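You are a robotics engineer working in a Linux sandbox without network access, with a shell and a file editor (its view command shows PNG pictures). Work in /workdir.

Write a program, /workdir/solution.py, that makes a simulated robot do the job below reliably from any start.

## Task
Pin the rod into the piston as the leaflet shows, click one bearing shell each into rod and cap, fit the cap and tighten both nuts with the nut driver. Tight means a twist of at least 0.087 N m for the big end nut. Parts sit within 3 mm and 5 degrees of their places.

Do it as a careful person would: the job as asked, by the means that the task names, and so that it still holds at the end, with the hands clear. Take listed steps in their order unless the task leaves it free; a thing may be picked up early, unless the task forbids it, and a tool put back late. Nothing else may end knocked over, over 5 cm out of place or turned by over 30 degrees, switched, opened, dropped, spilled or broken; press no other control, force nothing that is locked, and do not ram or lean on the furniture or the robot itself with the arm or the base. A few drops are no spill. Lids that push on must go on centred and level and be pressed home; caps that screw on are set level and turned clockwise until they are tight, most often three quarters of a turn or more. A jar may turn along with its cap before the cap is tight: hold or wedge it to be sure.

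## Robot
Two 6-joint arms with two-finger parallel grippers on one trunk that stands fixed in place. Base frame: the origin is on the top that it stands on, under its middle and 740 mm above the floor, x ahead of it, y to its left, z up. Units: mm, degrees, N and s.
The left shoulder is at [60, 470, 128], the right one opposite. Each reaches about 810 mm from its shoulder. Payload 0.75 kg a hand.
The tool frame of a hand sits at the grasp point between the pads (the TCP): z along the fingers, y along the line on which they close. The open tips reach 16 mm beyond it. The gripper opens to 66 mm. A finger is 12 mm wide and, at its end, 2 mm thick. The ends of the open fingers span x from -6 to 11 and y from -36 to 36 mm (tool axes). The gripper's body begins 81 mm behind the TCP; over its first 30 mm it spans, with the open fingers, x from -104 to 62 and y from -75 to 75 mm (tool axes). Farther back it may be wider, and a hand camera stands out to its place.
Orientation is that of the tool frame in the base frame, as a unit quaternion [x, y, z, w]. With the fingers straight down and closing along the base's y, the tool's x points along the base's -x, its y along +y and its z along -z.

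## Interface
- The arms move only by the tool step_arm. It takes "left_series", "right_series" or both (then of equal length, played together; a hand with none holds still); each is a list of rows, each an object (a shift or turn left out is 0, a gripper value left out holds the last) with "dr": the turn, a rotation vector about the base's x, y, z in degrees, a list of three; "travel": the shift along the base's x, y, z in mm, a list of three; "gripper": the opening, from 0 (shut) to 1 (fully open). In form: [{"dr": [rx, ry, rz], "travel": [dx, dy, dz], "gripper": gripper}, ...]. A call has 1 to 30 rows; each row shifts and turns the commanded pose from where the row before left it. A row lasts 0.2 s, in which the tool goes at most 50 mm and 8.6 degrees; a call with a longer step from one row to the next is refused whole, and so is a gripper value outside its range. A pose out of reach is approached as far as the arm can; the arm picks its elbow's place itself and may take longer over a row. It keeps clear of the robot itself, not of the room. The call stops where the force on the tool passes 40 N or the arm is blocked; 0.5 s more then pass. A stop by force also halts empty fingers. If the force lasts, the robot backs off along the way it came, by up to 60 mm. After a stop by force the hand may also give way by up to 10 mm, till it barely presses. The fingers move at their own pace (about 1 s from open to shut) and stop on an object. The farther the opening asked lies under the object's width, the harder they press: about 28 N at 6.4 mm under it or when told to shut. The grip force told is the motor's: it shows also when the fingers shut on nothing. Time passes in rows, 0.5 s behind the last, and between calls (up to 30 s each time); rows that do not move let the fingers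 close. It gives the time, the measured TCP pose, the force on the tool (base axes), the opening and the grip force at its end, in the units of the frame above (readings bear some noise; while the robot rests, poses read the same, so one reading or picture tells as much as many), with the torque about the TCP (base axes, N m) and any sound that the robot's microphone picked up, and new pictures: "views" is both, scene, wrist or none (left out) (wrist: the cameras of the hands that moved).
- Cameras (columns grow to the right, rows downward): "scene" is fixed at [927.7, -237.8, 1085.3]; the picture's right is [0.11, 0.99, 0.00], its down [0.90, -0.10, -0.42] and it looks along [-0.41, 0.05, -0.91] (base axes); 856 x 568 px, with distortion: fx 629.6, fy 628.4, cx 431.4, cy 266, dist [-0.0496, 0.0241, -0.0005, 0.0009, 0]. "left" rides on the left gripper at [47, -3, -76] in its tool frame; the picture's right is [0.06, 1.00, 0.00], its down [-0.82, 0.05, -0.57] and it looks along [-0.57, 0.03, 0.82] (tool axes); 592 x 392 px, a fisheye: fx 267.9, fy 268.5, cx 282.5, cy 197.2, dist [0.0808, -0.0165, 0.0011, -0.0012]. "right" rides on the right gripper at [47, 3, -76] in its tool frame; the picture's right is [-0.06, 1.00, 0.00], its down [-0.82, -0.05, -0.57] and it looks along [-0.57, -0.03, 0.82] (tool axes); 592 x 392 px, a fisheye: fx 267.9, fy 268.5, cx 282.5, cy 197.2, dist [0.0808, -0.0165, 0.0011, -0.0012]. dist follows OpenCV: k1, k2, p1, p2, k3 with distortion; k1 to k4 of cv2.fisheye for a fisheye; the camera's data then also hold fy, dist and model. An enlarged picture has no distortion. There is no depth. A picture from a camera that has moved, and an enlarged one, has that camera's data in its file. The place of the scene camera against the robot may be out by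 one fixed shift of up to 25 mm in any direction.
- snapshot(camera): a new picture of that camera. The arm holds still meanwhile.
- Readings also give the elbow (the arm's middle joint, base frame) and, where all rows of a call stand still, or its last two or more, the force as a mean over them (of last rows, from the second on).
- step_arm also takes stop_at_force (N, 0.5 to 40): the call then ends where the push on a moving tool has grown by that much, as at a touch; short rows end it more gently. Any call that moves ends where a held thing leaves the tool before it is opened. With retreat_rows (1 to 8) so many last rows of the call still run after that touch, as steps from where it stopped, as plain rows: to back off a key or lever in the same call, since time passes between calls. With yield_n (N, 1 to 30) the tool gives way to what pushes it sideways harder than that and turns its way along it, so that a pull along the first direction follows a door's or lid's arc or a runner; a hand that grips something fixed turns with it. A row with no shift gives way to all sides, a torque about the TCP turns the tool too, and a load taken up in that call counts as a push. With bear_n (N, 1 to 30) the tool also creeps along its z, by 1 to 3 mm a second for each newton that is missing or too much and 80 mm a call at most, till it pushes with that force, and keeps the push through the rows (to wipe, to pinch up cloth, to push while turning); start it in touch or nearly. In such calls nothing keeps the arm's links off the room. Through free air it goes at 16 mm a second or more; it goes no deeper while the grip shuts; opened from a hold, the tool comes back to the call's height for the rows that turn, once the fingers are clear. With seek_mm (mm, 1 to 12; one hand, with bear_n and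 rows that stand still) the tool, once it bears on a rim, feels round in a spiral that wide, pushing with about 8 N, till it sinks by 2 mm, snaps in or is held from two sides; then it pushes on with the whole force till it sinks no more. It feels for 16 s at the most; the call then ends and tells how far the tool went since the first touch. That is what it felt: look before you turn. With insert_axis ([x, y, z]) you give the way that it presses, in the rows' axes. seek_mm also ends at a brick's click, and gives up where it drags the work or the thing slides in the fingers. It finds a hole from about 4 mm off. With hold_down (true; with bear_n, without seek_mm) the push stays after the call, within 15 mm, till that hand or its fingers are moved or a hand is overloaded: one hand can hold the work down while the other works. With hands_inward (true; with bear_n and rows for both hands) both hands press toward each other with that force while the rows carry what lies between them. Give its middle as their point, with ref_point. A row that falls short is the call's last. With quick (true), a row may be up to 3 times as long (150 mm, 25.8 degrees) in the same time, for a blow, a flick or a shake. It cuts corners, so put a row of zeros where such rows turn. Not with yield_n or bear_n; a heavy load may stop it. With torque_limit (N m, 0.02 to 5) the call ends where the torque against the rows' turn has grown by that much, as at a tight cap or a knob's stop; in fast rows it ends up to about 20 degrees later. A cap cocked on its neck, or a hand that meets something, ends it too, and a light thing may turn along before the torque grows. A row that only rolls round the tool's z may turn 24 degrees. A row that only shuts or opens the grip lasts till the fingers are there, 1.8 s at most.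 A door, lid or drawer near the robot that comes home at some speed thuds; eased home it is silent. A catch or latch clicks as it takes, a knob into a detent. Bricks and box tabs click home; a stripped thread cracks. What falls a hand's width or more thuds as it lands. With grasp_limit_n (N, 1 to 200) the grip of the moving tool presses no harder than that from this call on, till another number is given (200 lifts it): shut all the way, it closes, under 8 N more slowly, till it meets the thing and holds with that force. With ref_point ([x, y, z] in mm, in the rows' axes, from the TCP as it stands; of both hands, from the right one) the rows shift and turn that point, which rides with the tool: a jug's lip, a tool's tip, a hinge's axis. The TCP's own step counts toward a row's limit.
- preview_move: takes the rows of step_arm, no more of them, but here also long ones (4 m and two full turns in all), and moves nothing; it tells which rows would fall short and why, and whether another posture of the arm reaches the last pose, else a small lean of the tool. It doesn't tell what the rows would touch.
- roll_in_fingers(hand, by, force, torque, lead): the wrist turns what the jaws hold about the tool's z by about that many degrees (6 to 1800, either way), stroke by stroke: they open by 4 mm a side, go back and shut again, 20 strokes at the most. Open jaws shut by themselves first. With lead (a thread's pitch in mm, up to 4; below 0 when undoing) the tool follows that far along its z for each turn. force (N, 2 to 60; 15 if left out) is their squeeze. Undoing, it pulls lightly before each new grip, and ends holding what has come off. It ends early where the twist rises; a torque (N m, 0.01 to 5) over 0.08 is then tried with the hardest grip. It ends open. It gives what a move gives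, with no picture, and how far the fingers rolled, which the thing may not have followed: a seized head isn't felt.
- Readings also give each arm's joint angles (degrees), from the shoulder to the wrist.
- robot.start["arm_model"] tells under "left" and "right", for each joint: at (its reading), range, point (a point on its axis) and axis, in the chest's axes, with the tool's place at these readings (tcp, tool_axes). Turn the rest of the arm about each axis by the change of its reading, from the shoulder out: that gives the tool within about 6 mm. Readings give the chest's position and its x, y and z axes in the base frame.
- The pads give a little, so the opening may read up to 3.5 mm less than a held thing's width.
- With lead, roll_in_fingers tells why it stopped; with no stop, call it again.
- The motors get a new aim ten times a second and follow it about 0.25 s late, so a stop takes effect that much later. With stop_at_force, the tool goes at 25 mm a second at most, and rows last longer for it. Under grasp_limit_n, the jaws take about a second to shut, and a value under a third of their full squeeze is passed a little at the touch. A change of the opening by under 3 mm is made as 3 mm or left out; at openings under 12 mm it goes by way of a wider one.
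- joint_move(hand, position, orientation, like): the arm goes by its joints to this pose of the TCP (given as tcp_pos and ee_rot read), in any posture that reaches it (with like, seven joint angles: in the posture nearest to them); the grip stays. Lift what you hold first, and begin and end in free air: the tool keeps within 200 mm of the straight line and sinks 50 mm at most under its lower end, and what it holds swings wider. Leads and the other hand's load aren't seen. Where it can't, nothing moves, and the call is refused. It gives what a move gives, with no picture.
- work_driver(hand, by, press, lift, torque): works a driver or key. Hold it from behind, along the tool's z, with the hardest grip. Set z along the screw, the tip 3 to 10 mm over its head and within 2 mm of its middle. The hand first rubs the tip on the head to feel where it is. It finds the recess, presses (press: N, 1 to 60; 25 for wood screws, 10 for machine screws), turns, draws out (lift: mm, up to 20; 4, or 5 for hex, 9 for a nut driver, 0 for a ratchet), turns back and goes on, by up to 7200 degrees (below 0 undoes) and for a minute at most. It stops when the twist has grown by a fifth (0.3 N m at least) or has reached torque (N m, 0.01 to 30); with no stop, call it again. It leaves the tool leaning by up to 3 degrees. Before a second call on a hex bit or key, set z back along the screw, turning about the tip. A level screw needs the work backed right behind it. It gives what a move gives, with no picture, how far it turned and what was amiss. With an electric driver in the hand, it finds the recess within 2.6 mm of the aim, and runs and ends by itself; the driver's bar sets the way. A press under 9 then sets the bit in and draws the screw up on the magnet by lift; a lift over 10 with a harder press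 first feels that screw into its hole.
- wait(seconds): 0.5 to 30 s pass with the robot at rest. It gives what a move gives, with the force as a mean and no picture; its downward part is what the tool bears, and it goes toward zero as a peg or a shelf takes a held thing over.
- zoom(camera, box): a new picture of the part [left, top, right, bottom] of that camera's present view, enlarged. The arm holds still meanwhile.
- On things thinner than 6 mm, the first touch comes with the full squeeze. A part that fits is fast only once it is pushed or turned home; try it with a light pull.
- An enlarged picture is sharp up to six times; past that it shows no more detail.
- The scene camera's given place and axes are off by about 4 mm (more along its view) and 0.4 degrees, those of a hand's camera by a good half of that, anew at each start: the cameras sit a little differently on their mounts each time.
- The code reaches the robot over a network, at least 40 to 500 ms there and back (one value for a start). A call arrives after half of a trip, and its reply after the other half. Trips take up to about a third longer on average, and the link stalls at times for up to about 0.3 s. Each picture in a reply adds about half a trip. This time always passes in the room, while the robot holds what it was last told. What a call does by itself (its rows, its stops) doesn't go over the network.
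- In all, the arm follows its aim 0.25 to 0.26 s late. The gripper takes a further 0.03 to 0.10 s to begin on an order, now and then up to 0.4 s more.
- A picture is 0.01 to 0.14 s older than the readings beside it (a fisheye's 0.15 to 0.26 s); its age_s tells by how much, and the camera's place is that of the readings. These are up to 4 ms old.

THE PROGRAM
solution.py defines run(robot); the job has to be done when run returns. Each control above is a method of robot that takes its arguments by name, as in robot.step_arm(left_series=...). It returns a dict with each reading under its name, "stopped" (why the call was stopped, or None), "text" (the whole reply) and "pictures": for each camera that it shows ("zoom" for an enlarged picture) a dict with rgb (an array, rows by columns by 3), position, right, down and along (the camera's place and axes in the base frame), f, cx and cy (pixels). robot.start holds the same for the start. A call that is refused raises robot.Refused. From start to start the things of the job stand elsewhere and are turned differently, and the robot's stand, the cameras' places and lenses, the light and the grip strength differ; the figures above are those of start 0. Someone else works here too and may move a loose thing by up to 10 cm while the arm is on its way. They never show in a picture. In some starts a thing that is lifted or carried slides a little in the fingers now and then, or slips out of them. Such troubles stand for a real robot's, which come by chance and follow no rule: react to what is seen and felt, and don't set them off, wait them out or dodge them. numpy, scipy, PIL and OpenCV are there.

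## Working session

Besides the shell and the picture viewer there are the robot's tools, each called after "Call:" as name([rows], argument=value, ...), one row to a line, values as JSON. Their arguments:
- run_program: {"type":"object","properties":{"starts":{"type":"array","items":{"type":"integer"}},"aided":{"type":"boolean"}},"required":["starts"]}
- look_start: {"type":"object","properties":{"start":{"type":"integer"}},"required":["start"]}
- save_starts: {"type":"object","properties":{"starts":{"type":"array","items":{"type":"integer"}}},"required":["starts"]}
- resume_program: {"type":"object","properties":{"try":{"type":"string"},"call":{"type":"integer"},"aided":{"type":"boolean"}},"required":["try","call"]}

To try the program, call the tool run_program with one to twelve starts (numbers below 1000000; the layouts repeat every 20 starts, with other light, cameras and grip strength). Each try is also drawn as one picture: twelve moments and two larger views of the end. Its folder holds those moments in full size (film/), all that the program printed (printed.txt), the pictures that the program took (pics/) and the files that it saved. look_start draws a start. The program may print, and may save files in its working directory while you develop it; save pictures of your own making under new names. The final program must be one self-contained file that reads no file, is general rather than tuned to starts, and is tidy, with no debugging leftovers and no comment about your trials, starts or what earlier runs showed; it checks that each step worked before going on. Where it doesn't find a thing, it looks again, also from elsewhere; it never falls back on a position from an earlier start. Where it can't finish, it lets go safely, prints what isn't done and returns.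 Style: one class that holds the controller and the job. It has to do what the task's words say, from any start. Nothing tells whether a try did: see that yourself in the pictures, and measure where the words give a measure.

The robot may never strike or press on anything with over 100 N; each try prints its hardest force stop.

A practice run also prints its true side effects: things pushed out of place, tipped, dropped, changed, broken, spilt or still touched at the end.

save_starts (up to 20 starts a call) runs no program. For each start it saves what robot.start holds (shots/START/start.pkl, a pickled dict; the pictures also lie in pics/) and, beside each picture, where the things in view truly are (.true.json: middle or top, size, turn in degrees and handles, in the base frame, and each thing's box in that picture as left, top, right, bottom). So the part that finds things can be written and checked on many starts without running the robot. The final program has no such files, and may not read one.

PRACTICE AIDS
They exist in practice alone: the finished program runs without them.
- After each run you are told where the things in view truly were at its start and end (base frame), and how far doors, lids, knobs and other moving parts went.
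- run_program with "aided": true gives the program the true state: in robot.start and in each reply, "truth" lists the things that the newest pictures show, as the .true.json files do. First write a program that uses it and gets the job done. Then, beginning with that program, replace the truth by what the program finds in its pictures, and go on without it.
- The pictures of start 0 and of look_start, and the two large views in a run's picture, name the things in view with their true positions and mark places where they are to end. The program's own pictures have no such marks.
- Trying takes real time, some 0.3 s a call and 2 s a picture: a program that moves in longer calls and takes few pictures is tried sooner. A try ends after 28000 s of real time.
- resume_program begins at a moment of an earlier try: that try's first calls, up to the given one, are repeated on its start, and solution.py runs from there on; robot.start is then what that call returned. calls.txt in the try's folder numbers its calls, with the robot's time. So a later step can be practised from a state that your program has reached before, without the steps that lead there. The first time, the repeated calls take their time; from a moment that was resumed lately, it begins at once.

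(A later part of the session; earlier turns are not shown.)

```bash
cd /workdir; wc -l src/*.py; cat build.py; cat dev/ed.py
```

```text
   293 src/a_geometry.py
   210 src/b_models.py
   252 src/c_fit.py
   223 src/d_arm.py
   831 src/e_job.py
   457 src/f_steps.py
   453 src/g_leaflet.py
  2719 total
"""python build.py [final | SCRIPT]: concatenates src into dev/core.py; solution.py is the final file or a dev stub"""
import sys,glob
src=''.join(open(f).read() for f in sorted(glob.glob('/workdir/src/*.py')))
open('/workdir/dev/core.py','w').write(src)
if len(sys.argv)>1:
    open('/workdir/solution.py','w').write(src if sys.argv[1]=='final' else "import sys; sys.path.insert(0,'/workdir/dev')\n"+open(f'/workdir/dev/{sys.argv[1]}.py').read())
def sub(f,a,b,n=1):
    f='/workdir/'+({'m':'src/b_models.py','c':'src/c_fit.py','d':'src/d_arm.py','e':'src/e_job.py','f':'src/f_steps.py','g':'src/g_leaflet.py','a':'src/a_geometry.py','dv':'dev/dv.py'}.get(f,f))
    s=open(f).read(); assert s.count(a)>=1,(f,a); assert n==0 or s.count(a)==1,('many',f,a); open(f,'w').write(s.replace(a,b))
def method(f,name,text):
    """replaces a method (or appends it)"""
    import re
    f='/workdir/'+({'e':'src/e_job.py','f':'src/f_steps.py','g':'src/g_leaflet.py'}.get(f,f)); s=open(f).read()
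    m=re.search(r'^    def '+name+r'\(.*?(?=^\n    def |^\n    # ----|\Z)',s,re.S|re.M)
    text=text.strip('\n')+'\n'
    open(f,'w').write(s[:m.start()]+text+s[m.end():] if m else s+'\n'+text)
```

```bash
cd /workdir; cat src/e_job.py
```

```text
# ---------------------------------------------------------------- the job

NUTS = ("nut 1", "nut 2")
PARTS = ("piston", "rod", "pin", "cap", "shell 1", "shell 2", "driver", *NUTS)
HOME_DOUBTS = {"piston": spread((0.3, 0.3, 0.1), (0.1, 0.1, 1)), "rod": spread((0.7, 0.7, 0.2), (0.4, 0.4, 1.5)),
               "pin": spread((1.5, 0.2, 0.2), (0.01, 0.2, 0.2)), "cap": spread((0.8, 0.8, 0.2), (1, 0.3, 1.5)),
               "shell 1": spread((0.8, 0.3, 0.3), (6, 1, 1)), "shell 2": spread((0.8, 0.3, 0.3), (6, 1, 1)),
               "driver": spread((0.5, 0.5, 0.1), (0.7, 0.7, 5))}
ARM_DOUBTS = {"base": spread((15, 15, 3), (0.4, 0.4, 1)), "joints": spread((1, 0.6, 0.6), (3.5, 2.2, 3.5)),
              "rest": spread(0.4, (0.17, 0.17, 0.3)), "camera": spread(2.2, 0.2)}
PARKING = {"left": np.array([-25.0, -20, 90, 0, 100, 0]), "right": np.array([25.0, -20, 90, 0, 100, 0])}
LEAST_MOVES = np.array([0.12, 0.15, 0.25, 0.45, 0.3, 0.45])
MOVE_NOISE = spread(0.45, 0.13)
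FRICTION_DOUBT = np.diag([0.01, 0.04, 0.04, 0.04, 0.04, 0.04, 0.03, 0.05, 0.06, 0.04, 0.04, 0.04]) ** 2
LIMIT = 60  # what costs more than this is not tried
TWIST_GRIP = 10  # N; on the six-sided handle this carries well over the twist that makes a nut tight
HALVES, SIXTHS, WITHIN_SIXTH = spin(2, [0, 180]), spin(2, range(0, 360, 60)), spin(2, np.arange(-30, 30, 7.5))
FINGERTIPS = np.array([PAD + [0, 8, 0], PAD - [0, 8, 0], PAD - 15 * Z])


class Unfinished(Exception):
    """A step could not be done."""


class Missing(Unfinished):
    """A part has been looked for everywhere in vain."""


def hand_poses(point, tilt, heading, roll=0, depth=5):
    """Poses of the tool whose pads have the point so deep between them, for each tilt from straight down."""
    out = spin(2, heading) @ spin(1, 180 - np.asarray(tilt, float)) @ spin(2, roll) @ pose(depth * Z - PAD)
    out[..., :3, 3] += point
    return out


def grips(width, gap, points, tilts, headings, depth=3, turns=(np.eye(4),), mirror=False, avoid=None, rolls=(0, 180),
          cost=0, final=False):
    """Ways to hold a thing, in its own frame: how wide it is there, how far to open and the poses of the tool.

    Those that come near the boxes to avoid cost more. A final grip can put the thing in its place.
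    """
    poses = np.array([hand_poses(*choice, depth) for choice in itertools.product(points, tilts, headings, rolls)])
    if mirror:
        poses = np.r_[poses, np.diag([1, -1, 1, 1]) @ poses @ np.diag([1, -1, 1, 1])]
    poses = (np.reshape(turns, (-1, 1, 4, 4)) @ poses).reshape(-1, 4, 4)
    room = np.full(len(poses), 2) if avoid is None else clearance(poses, hand_body(gap), obstacles([(np.eye(4), avoid)]), 2)
    return Record(width=width, gap=gap, depth=depth, final=final, poses=poses, costs=cost + short_of(room, 2, 0.6))


def only(grip, poses, costs):
    """The same kind of grip at just these poses."""
    return Record(**dict(vars(grip), poses=poses, costs=costs))


def handling(name, boxes):
    """How a part is handled: its final grips, and the relay grips that get it from where it lies into one of those.

    A part with rests is put down in one of them in between; the others pass from hand to hand, leaning so far.
    """
    final, relay = functools.partial(grips, final=True), grips
    lean, rests, lying = 180, [], HALVES @ inv(ON_SIDE)
    if name == "piston":
        finals = [final(4.2, 12, [(-16.8, -28.3, 61.5)], (50, 52, 54, 56), [-29], 3, HALVES, True, rolls=[0])]
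        relays = [*finals, relay(58, 66, [(0, -9, 56)], range(-20, 71, 10), [90], 3, HALVES, cost=1),
                  relay(18, 29, [(x, -9, 56) for x in (-20, 20)], range(0, 51, 10), [90], 3, HALVES, avoid=boxes, cost=5)]
        rests = RESTS["piston"]
    elif name == "rod":
        finals = [final(21, 30, [(0, 0, z) for z in (-56, -63, -70, -84)], [*range(45, 81, 5), *range(90, 131, 10)],
                        (0, 180), avoid=boxes)]
        relays = [relay(20, 29, [(0, -7, -30), (0, -14, -27)], range(10, 41, 5), [90], 4, HALVES, avoid=boxes), *finals]
        lean = 10
    elif name == "pin":
        rolls, leans = spin(0, range(0, 360, 30)), spin(0, range(-20, 21, 5))[:, None] @ HALVES
        finals = [final(18, 25, [(23.5, 0, 0)], range(20, 56, 5), [180], 5.5, rolls)]
        relays = [relay(18, 25, [(0, 0, 0), (3, 0, 0)], range(5, 46, 5), [0], depth, leans, cost=6 - depth) for depth in (6, 3)]
        relays += [relay(18, 25, [(-22, 0, 0)], range(20, 56, 10), [0], 5.5, rolls),
                   relay(56, 64, [(0, 0, 0)], range(0, 56, 5), (90, -90), 3, cost=3)]
        lean = 90
    elif name == "cap":
        finals = [final(20, 30, [(0, -28.5, -12)], range(-30, 211, 5), [90], 3, HALVES, avoid=boxes)]
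        relays = [*finals, relay(24, 34, [(-12, y, 2) for y in (-31, 31)], range(0, 51, 10), (90, -90), 3, lying)]
    elif name == "driver":
        turns = spin(2, range(0, 360, 30))
        finals = [final(30.5, 44, [(0, 0, 52), (0, 0, 58)], (55, 60, 65), [0], 9, turns, rolls=[0])]
        relays = [relay(30.5, gap, [(0, 0, 54), (0, 0, 84)], range(50, 131, 16), [0], depth, spin(2, range(0, 360, 15)), cost=8 - depth)
                  for gap, depth in ((44, 8), (38, 3.5))]
        lean = 40
    elif name in NUTS:
        finals = [final(10, 18, [(0, 0, 7)], (44, 46, 48), [90], 2, SIXTHS, rolls=[0])]
        relays = [relay(10, 18, [(0, 0, 7)], range(0, 46, 5), [90], 2, SIXTHS),
                  relay(11.5, 19, [(0, 0, 5)], (40, 45, 50), [0], 0, HALVES, cost=5),
                  relay(9, 17, [(4.5, 0, 2)], range(0, 46, 5), (90, -90), 2, inv(ON_SIDE))]
        rests = RESTS["nut"]
    else:
        finals = [final(20.4, 30, [(0, -21.1, -2.5)], range(0, 76, 5), [90], 3.5, HALVES),
                  final(47, 53, [(x, 0, -2) for x in (-4, -8)], range(10, 61, 5), [0], 3.5, HALVES)]
        relays = [*finals, relay(20.4, 30, [(0, 0, -22.3)], range(130, 231, 10), [90], 6),
                  relay(2.5, 14, [(-22.3, 0, 4)], range(0, 51, 10), (90, -90), 3, spin(0, range(-60, 61, 20))[:, None] @ lying)]
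        lean = 60
    return Record(finals=finals, relays=relays, lean=lean, rests=[T for T, _ in rests])


def pokes(point, way, tilts, headings):
    """Ways to press on a point of a thing with the shut fingertips, whose foremost corner then lies there."""
    out = grips(0, 0, [(0, 0, 0)], tilts, headings, -0.7)
    corners = out.poses[:, :3, 0] * 4.9
    out.poses[:, :3, 3] += point - corners * np.sign(corners @ way)[:, None]
    return out


def slanted_poses(place, gap, angles):
    """For rows of heading, tilt, side tilt and roll, the tool's poses round a nut at a place, just clear of the ground."""
    out = spin(2, angles[:, 0]) @ spin(1, 180 - angles[:, 1]) @ spin(0, angles[:, 2]) @ spin(2, angles[:, 3])
    up = out[:, 2, :3]
    out[:, :3, 3] = place - np.einsum("nij,nj->ni", out[:, :3, :3], PAD - 1.5 * Z - 4 * up * X)
    out[:, 2, 3] = place[2] + 1.3 - (up * (PAD - np.sign(up) * [4.9, gap / 2 + 0.4, 0])).sum(1)
    return out


def skewed_poses(poses, depth, angles):
    """These poses of the tool, turned between the pads by rows of angles: about the vertical, then its own y and x."""
    out = poses @ pose(PAD - depth * Z) @ spin(1, angles[:, 1]) @ spin(0, angles[:, 2])
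    out[:, :, :3] = spin(2, angles[:, 0]) @ out[:, :, :3]
    return out @ pose(depth * Z - PAD)


def clash(first, first_poses, second, second_poses):
    """How much each pair of grips on one thing gets in each other's way, also while one hand comes or goes."""
    boxes, cost = obstacles([(np.eye(4), hand_boxes(first.gap))]), 0
    for leaving, coming, want in ((0, 0, 6), (0, 40, 10), (35, 0, 10)):
        relative = np.linalg.inv(backed(first_poses, leaving))[:, None] @ backed(second_poses, coming)
        cost += short_of(clearance(relative, hand_body(second.gap), boxes, want), want, want / 4)
    return cost.reshape(len(first_poses), -1)


def grounded(grip, rest):
    """How much each pose of a grip is hindered by the ground on which the thing lies in this rest."""
    return short_of(clearance(rest @ grip.poses, hand_body(grip.gap), obstacles([(np.eye(4), GROUND_BOXES[0])]), 3), 3, 0.8)


def between_pads(held, scale=1.0):
    """The doubt about a thing that the fingers hold at this pose."""
    C = carried(inv(pose(PAD - 4 * Z)) @ held)
    return C @ spread((0.7, 0.2, 0.7), (1.2, 2.5, 0.8)) @ C.T * scale ** 2


def in_world(doubt, T):
    """A doubt that is told in the world's axes, in those of a thing at this pose."""
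    C = carried(pose(turn=turn_of(T)))
    return C @ doubt @ C.T


def backed(T, distance):
    """The pose of a tool that has backed away along its fingers."""
    return T @ pose(-distance * Z)


def screwed(angle):
    """The move of a nut that is turned clockwise by so many degrees."""
    return pose(-angle / 360 * PITCH * Z, -angle * Z)


def eased(count):
    """About so many shares of a way, up to 1, that start and end gently."""
    share = np.linspace(0, 1, int(count) + 2)[1:]
    return share - 0.12 * np.sin(2 * np.pi * share)


def short_of(have, want, scale):
    return (np.maximum(want - have, 0) / scale) ** 2


class PistonJob:
    """Drives the two arms and builds the piston and rod."""

    def __init__(self, robot):
        self.robot = robot
        self.lenses = robot.start["pictures"]
        self.models = {"board": board_model(), "leaflet": leaflet_model(), "piston": piston_model(), "rod": rod_model(),
                       "pin": pin_model(), "cap": cap_model(), "shell 1": shell_model(), "shell 2": shell_model(),
                       "driver": driver_model(), "nut 1": nut_model(), "nut 2": nut_model()}
        self.handling = {name: handling(name, self.models[name].boxes) for name in PARTS}
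        self.things = {name: Record(pose=pose(place), parent=None, shape=self.models[name].shape)
                       for name, place in {"board": (0, 0, 0), **HOMES}.items()}
        self.lost, self.clicked, self.backdrop = set(), False, None
        doubts = {**dict.fromkeys((*PARTS, "scene camera"), spread(1, 1)), **HOME_DOUBTS,
                  **{f"{side} {key}": doubt for side in SIDES for key, doubt in ARM_DOUBTS.items()}}
        self.slots = {name: slice(6 * k, 6 * k + 6) for k, name in enumerate(doubts)}
        self.doubt = block_diag(*doubts.values())
        self.arms = {}
        for side in SIDES:
            posture = read_posture(robot.start, side)
            self.arms[side] = Record(posture=posture, command=tool_pose(side, posture - sag(posture)), base=np.eye(4),
                                     offsets=np.zeros(6), rest=np.zeros(6), bias=np.zeros(6), play=np.zeros(6),
                                     friction_doubt=FRICTION_DOUBT, grip=None, snags=[])
            self.things[side] = Record(pose=np.eye(4), parent=None, shape=None)
            self.things[side + " camera"] = Record(pose=CAMERA_MOUNTS[side], parent=side, shape=None)
        self.take_in(robot.start)

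    # ------------------------------------------------------------ what is known, and how well

    def take_in(self, reply):
        """Notes the readings of a reply, and whether the fingers still hold what they took."""
        self.clicked |= "snap" in (reply.get("heard") or "")
        for side, arm in self.arms.items():
            self.note_posture(side, read_posture(reply, side))
            arm.gap = reply[side + "_finger_gap"]
            self.things[side].shape = hand_shape(round(arm.gap))
        for side, arm in self.arms.items():
            name = self.load(side)
            if name and arm.gap < 0.45 * arm.grip.width:
                self.put(name, self.where(name), spread(1, 1))
                self.miss_thing(name, "slipped out of the fingers")
        return reply

    def check(self, holds, complaint):
        if not holds:
            raise Unfinished(complaint)

    def miss_thing(self, name, how):
        self.lost.add(name)
        raise Unfinished(f"the {name} {how}")

    def note_posture(self, side, posture):
        """What the arm's model leaves unexplained is forgotten as the arm moves on."""
        arm = self.arms[side]
        kept = np.exp(-norm((posture - arm.posture) * LEVERS) / 200)
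        self.forget(side + " rest", kept, ARM_DOUBTS["rest"])
        arm.posture, arm.rest = posture, arm.rest * kept
        kept = kept ** 0.25
        arm.bias, arm.play = arm.bias * kept, arm.play * kept
        arm.friction_doubt = kept ** 2 * arm.friction_doubt + (1 - kept ** 2) * FRICTION_DOUBT
        self.things[side].pose = self.true_pose(side, posture)

    def forget(self, name, kept, doubt):
        slot = self.slots[name]
        self.doubt[slot] *= kept
        self.doubt[:, slot] *= kept
        self.doubt[slot, slot] += (1 - kept ** 2) * doubt

    def true_pose(self, side, posture):
        arm = self.arms[side]
        return arm.base @ tool_pose(side, posture + arm.offsets) @ pose(*arm.rest.reshape(2, 3))

    def posture(self, side, T):
        """The readings at which the tool truly has this pose."""
        arm = self.arms[side]
        return posture_for(side, inv(arm.base) @ T @ inv(pose(*arm.rest.reshape(2, 3)))) - arm.offsets

    def where(self, name):
        return world_pose(self.things, name)

    def holder(self, name):
        """The hand that carries a thing, or None."""
        return next((side for side in SIDES if side in lineage(self.things, name)), None)

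    def load(self, side):
        """The part that a hand's fingers hold, or None."""
        return next((name for name in PARTS if name in self.things and self.things[name].parent == side), None)

    def offset(self, name, T):
        """The shift and the turn by which a thing is off a pose, in that pose's axes."""
        return twist_of(inv(T) @ self.where(name)).reshape(2, 3)

    def near(self, name, places, shift, turn):
        """Whether a thing is within so many mm and degrees of one of these places."""
        offsets = np.array([self.offset(name, T) for T in np.reshape(places, (-1, 4, 4))])
        return (np.linalg.norm(offsets, axis=2) < [shift, turn]).all(1).any()

    def root(self, name):
        """The part that a thing is built onto, or the thing itself."""
        return [link for link in lineage(self.things, name) if link not in SIDES][-1]

    def twist_rows(self, name):
        """How the twist of a thing or a tool depends on all that is in doubt."""
        rows = np.zeros((6, len(self.doubt)))
        if name in SIDES:
            posture = self.arms[name].posture + self.arms[name].offsets
            rows[:, self.slots[name + " base"]] = carried(tool_pose(name, posture))
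            rows[:, self.slots[name + " joints"]] = jacobian(name, posture)
            name += " rest"
        rows[:, self.slots[name]] = np.eye(6)
        return rows

    def learn(self, result):
        """Takes in what a fit found out about its free things."""
        rows = np.concatenate([self.twist_rows(name) for name in result.poses])
        prior = rows @ self.doubt @ rows.T
        gain = np.linalg.solve(prior, rows @ self.doubt).T
< truncated lines 292-577 >
...name), height * Z)
                command += give(side, posture, weight * tool_pose(side, posture)[2, :3], middle)
        return command

    def commands(self, side, way):
        """The commands that bring the joints to these postures in turn, in spite of their sag and friction."""
        arm = self.arms[side]
        moves = np.diff(np.r_[[arm.posture], way], axis=0)
        rest = np.array([self.holding(side, posture) for posture in way])
        return rest + np.sign(moves) * (slack(way, moves) + arm.play)

    def adapt(self, side, aim, moves):
        """Learns about sag and friction from how near a move through free air came to its aim."""
        arm, back = self.arms[side], np.linalg.inv(jacobian(side, aim))
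        noise = back @ MOVE_NOISE @ back.T + np.diag(np.where(np.abs(moves) > 0.5 * LEAST_MOVES, 0.02, 0.15) ** 2)
        rows = np.c_[np.eye(6), np.diag(np.sign(moves))]
        gain = np.linalg.solve(rows @ arm.friction_doubt @ rows.T + noise, rows @ arm.friction_doubt).T
        step = gain @ (aim - arm.posture).clip(-1, 1)
        arm.bias, arm.play = arm.bias + step[:6], arm.play + step[6:]
        arm.friction_doubt = arm.friction_doubt - gain @ rows @ arm.friction_doubt + 0.03 * FRICTION_DOUBT

    def follow(self, side, corners, step, **options):
        """Goes through these postures at about step mm a row, easing in and out."""
        corners = np.array([self.arms[side].posture, *corners])
        lengths = np.r_[0, np.cumsum(np.linalg.norm(np.diff(corners, axis=0) * LEVERS, axis=1))]
        share = eased(lengths[-1] / step * 1.3)
        way = np.array([np.interp(share * lengths[-1], lengths, joint) for joint in corners.T]).T
        return self.play(side, self.commands(side, way), **options)

    def command(self, side, posture):
        """Gives the joints a new command close to the last; this is more exact than rows are."""
        arm, T = self.arms[side], tool_pose(side, posture)
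        if joint_room(posture, JOINT_ENDS) > 0:
            try:
                like = np.insert(posture * JOINT_SIGNS[side], 2, 0).tolist()
                reply = self.take_in(self.robot.joint_move(hand=side, position=T[:3, 3].tolist(), like=like,
                                                           orientation=Rotation.from_matrix(T[:3, :3]).as_quat().tolist()))
                arm.command = tool_pose(side, arm.posture) if reply["stopped"] else T
                return reply
            except self.robot.Refused:
                pass
        return self.play(side, np.linspace(posture_for(side, arm.command), posture, 3)[1:], yield_n=30)

    def move(self, side, goal, push=None):
        """A short, straight move of the tool to a pose, through free air or with a push (N) on what it meets."""
        now, aim = self.arms[side].posture, self.posture(side, goal)
        aim[3::2] = np.clip(now + (aim - now + 180) % 360 - 180, *JOINT_ENDS.T)[3::2]
        self.check(np.abs(aim - now).max() < 50, f"the {side} arm would have to swing round")
        lead = 0 if push is None else give(side, aim, push @ goal[:3, :3])
        reply = self.command(side, self.commands(side, aim[None])[0] + lead)
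        if push is None:
            self.check(not reply["stopped"], f"the {side} hand met something")
            self.adapt(side, aim, aim - now)
        return reply

    def glide(self, side, goal, step=12, push=None):
        """Goes straight to a pose in short moves, which keep closer to the line than a long one does."""
        start = self.things[side].pose
        twist = twist_of(inv(start) @ goal).reshape(2, 3)
        count = int(norm(twist[0]) / step) + 1
        for k in range(count):
            self.move(side, start @ pose(*twist * (k + 1) / count), push)

    def shove(self, side, goal, way, force, most, step=2.5):
        """Pushes on along a way to a pose, harder while that sticks; returns how far the tool stayed behind."""
        def behind():
            return (goal - self.things[side].pose)[:3, 3] @ way

        while behind() > 0.8 and force <= most:
            rest = max(behind() - step, 0)
            self.move(side, pose(-rest * way) @ goal, force * way)
            force = max(force + np.clip(0.7 * (behind() - rest), -1, 2), 0)
        return behind()

    def widest_arc(self, sides, centre, tools, gap, without):
        """The longest clockwise stroke round the z of a centre: the hand, its first pose on the centre and the angle."""
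        turns, arcs = spin(2, np.arange(0, -360, -5)), []
        for side, T in itertools.product(sides, tools):
            poses = centre @ turns @ T
            cost, postures = self.strain(side, poses, gap, without), self.posture(side, poses)
            good = (cost < 3.5) & (np.abs(postures - np.roll(postures, 1, 0)).max(1) < 25)
            for k in np.nonzero(good)[0]:
                count = int(np.cumprod(np.roll(good, -k)[:25]).sum())
                arcs.append((count - np.roll(cost, -k)[:count].mean(), side, turns[k] @ T, 5.0 * (count - 1)))
        self.check(arcs, "no hand has room to turn there")
        return max(arcs, key=lambda arc: arc[0])[1:]

    def orbit(self, side, centre, T, angle, step):
        """The postures in which the tool swings clockwise round a stud from its pose T on that."""
        return self.posture(side, np.array([centre @ screwed(share * angle) @ T for share in eased(abs(angle) / step)]))

    def stroke(self, side, centre, T, angle, force, wide):
        """Shuts the fingers, swings them round a stud, opens them and swings back; returns their gap while shut.

        The shut fingers bear down, or a socket would creep up and off its nut.
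        """
        arm, way = self.arms[side], self.orbit(side, centre, T, angle, 17)
        out, back = np.split(self.commands(side, np.r_[way, way[-2::-1]]), [len(way)])
        out += [give(side, posture, -5 * tool_pose(side, posture)[2, :3]) for posture in way]
        stopped = self.play(side, [posture_for(side, arm.command), *out], {0: 20}, grasp_limit_n=force)["stopped"]
        gap, end = arm.gap, centre @ screwed(angle) @ T
        if stopped:
            self.bear(side)
        elif self.miss(side, end, PAD)[2] > 2:
            self.move(side, end, -9 * Z)
        self.play(side, [posture_for(side, arm.command), *back], {0: wide}, quick=True, grasp_limit_n=200)
        self.move(side, centre @ T)
        return gap

    def bear(self, side, push=0 * Z, point=PAD):
        """Lets the arm rest where it is, or push from there with a point of the tool."""
        arm = self.arms[side]
        lead = give(side, arm.posture, push @ self.things[side].pose[:3, :3], point)
        return self.command(side, self.holding(side, arm.posture) + lead)

    def miss(self, side, goal, points):
        """How far these points of the tool are, in the world, from where they are at the goal."""
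        return apply(self.things[side].pose, points) - apply(goal, points)

    def settle(self, side, goal, way, tolerance=0.5, points=FINGERTIPS, tries=5):
        """Comes to a pose along a way, again and again till the points lie close to their places across that way."""
        arm, way = self.arms[side], unit(way)
        for attempt in range(tries):
            aim = self.posture(side, goal)
            moves = aim - self.posture(side, pose(-3 * way) @ goal)
            moves = np.where(moves < 0, -1, 1) * np.maximum(np.abs(moves), LEAST_MOVES)
            if attempt or (goal - self.things[side].pose)[:3, 3] @ way < 5:
                self.move(side, self.true_pose(side, aim - moves))
            self.move(side, goal)
            miss = self.miss(side, goal, points)
            miss = np.linalg.norm(miss - 0.6 * np.outer(miss @ way, way), axis=1).max()
            if miss < tolerance * (1 + 0.12 * attempt):
                break
        return miss

    def fingers(self, side, gap):
        """Opens or shuts the fingers; returns their gap."""
        self.take_in(self.robot.step_arm(**{side + "_series": [{"gripper": float(np.clip(gap / 66, 0, 1))}]},
                                         grasp_limit_n=200))
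        return self.arms[side].gap

    # ------------------------------------------------------------ keeping clear

    def surroundings(self, side, without=()):
        """The boxes that this arm has to keep out of."""
        other, base = OTHER[side], self.arms[side].base
        placed = [(self.where(name), self.models[name].boxes) for name in self.things if name in self.models
                  and self.holder(name) != side and not set(without) & set(lineage(self.things, name))]
        placed += [(base, ROOM_BOXES), (base @ pose(SHOULDERS[other]), FOOT_BOXES)]
        if "ground" not in without:
            placed.append((np.eye(4), GROUND_BOXES))
        if other not in without:
            placed += self.arm_boxes(other, self.arms[other].posture)
        return obstacles(placed)

    def arm_boxes(self, side, posture):
        arm = self.arms[side]
        placed = [(arm.base @ T, boxes) for T, boxes in zip(links(side, posture + arm.offsets), ARM_BOXES)]
        return placed + [(self.true_pose(side, posture), hand_boxes(arm.gap))]

    def travel(self, side, goal, gap=None, margin=20):
        """Goes to a pose or a posture through free air; the fingers change their gap as it sets out."""
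        arm, boxes = self.arms[side], self.surroundings(side)
        bodies = [(np.eye(4), hand_body(round(arm.gap)), 0 if gap is None else 0.2)]
        bodies += [] if gap is None else [(np.eye(4), hand_body(round(gap)), 0)]
        bodies += [(inv(self.things[side].pose) @ self.where(name), self.body(name), 0)
                   for name in PARTS if name in self.things and self.holder(name) == side]

        def level(postures):
            """The piston hangs by the rim of its skirt, so it has to stay upright."""
            if self.load(side) != "piston" or not arm.grip.final:
                return postures
            held = self.things["piston"].pose
            return self.posture(side, flattened(self.true_pose(side, postures) @ held, 1) @ inv(held))

        def room(postures):
            postures = level(postures)
            tools, gone = self.true_pose(side, postures), np.linalg.norm((postures - arm.posture) * LEVERS, axis=1)
            return np.min([clearance(tools @ T, body, boxes, margin + 1) + fading * gone for T, body, fading in bodies]
                          + [arm_clearance(side, postures + arm.offsets, arm.base, boxes, margin + 1),
                             15 * joint_room(postures, JOINT_ENDS)], 0)

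        goal = goal if goal.ndim == 1 else self.posture(side, goal)
        path = room(goal[None])[0] > 0.5 and (plan_path(arm.posture, goal, room, margin)
                                              or plan_path(arm.posture, goal, room, margin / 3))
        arm.snags += [goal] * (0 if path else 10)
        self.check(path, f"there is no free way for the {side} arm")
        way = level(np.concatenate([between(a, b, 14) for a, b in zip(path, path[1:])]))
        stopped = self.follow(side, way, 30 if self.load(side) else 45, gaps={0: gap})["stopped"]
        self.check(not stopped and norm((arm.posture - goal) * LEVERS) < 40, f"the {side} arm did not get to its goal")
        if self.load(side):
            self.unsettle(self.load(side), in_world(spread((0.2, 0.2, 1.2), 0.3), self.where(self.load(side))))

    def park(self, side):
        if norm(self.arms[side].posture - PARKING[side]) > 5:
            self.travel(side, PARKING[side], margin=30)

    def strain(self, side, poses, gap, without=(), want=3, limit=LIMIT, ends=JOINT_RANGE):
        """How awkward each pose of the tool is: near the end of a joint's range, near something, or where it failed before."""
        arm, boxes = self.arms[side], self.surroundings(side, (OTHER[side], *without))
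        postures = self.posture(side, poses)
        room = joint_room(postures, ends)
        cost = short_of(room, 30, 30) + short_of(room, 9, 5) + short_of(room, 1, 0.15) + short_of(poses[:, 2, 0], 0, 1)
        for snag in arm.snags:
            cost += 3 * (np.linalg.norm((postures - snag) * LEVERS, axis=1) < 40)
        near = cost < limit
        if near.any():
            cost[near] += short_of(clearance(poses[near], hand_body(gap), boxes, want), want, want / 3.75)
            near = cost < limit
        if near.any():
            room = arm_clearance(side, postures[near] + arm.offsets, arm.base, boxes, 18)
            cost[near] += short_of(room, 18, 6) + short_of(room, 3, 0.5)
        return cost

    def viewpoint(self, side, spot, distance, swing=0, roll=0):
        """A pose from which a hand's camera sees a spot, and how awkward or hidden it is."""
        dice, out = np.random.default_rng(1), spot - apply(self.arms[side].base, SHOULDERS[side])
        heading = np.degrees(np.arctan2(out[1], out[0])) + swing + dice.normal(0, 12, 200)
        poses = hand_poses(spot, dice.uniform(15, 60, 200), heading, roll) @ pose((distance / 3, 0, -distance))
        boxes, ahead = self.surroundings(side), apply(inv(poses[0]), spot)
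        cost = self.strain(side, poses, 66) + short_of(clearance(poses, hand_body(66), boxes, 45), 45, 8)
        sight = np.linspace(CAMERA_MOUNTS[side][:3, 3], ahead, 32)
        for short in (15, 50):
            cost += 8 * (clearance(poses, bundled(sight[np.linalg.norm(sight - ahead, axis=1) > short], 6.0), boxes, 1) < 0)
        return poses[cost.argmin()], cost.min()

    def look_over(self, spot, distance):
        """Brings a free hand's camera to where it sees a spot; returns the hand, or None if neither gets there."""
        choices = [(*self.viewpoint(side, spot, distance, swing, roll), side)
                   for side in SIDES if not self.load(side) for swing in (0, -40, 40) for roll in (0, -100, 100)]
        T, cost, side = min(choices, key=lambda choice: choice[1])
        if cost < 45:
            self.park(OTHER[side])
            self.travel(side, T, gap=66, margin=30)
            self.orient(side)
            return side

    def orient(self, side):
        """Learns from a wide view of the board where a hand truly is; returns that view."""
        self.pause()
        view = self.view(side)
        self.unsettle(side + " rest", 3 * ARM_DOUBTS["rest"])
        self.recognise([view], (), ("board", *(name for name in set(HOMES) - self.lost if self.at_home(name))))
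        return view

    def at_home(self, name):
        return name in HOMES and norm(self.where(name)[:3, 3] - HOMES[name]) < 8

    def calibrate(self, side):
        """Learns how the arm's readings are off, from a few views of the board."""
        spot = np.array([-20, 60 if side == "left" else -60, 70])
        for distance, swing, roll in ((230, 0, 0), (200, 35, 30), (170, -35, -30), (150, 0, 0)):
            self.travel(side, self.viewpoint(side, spot, distance, swing, roll)[0], margin=35)
            self.spot_nuts(self.orient(side))
        self.park(side)
```

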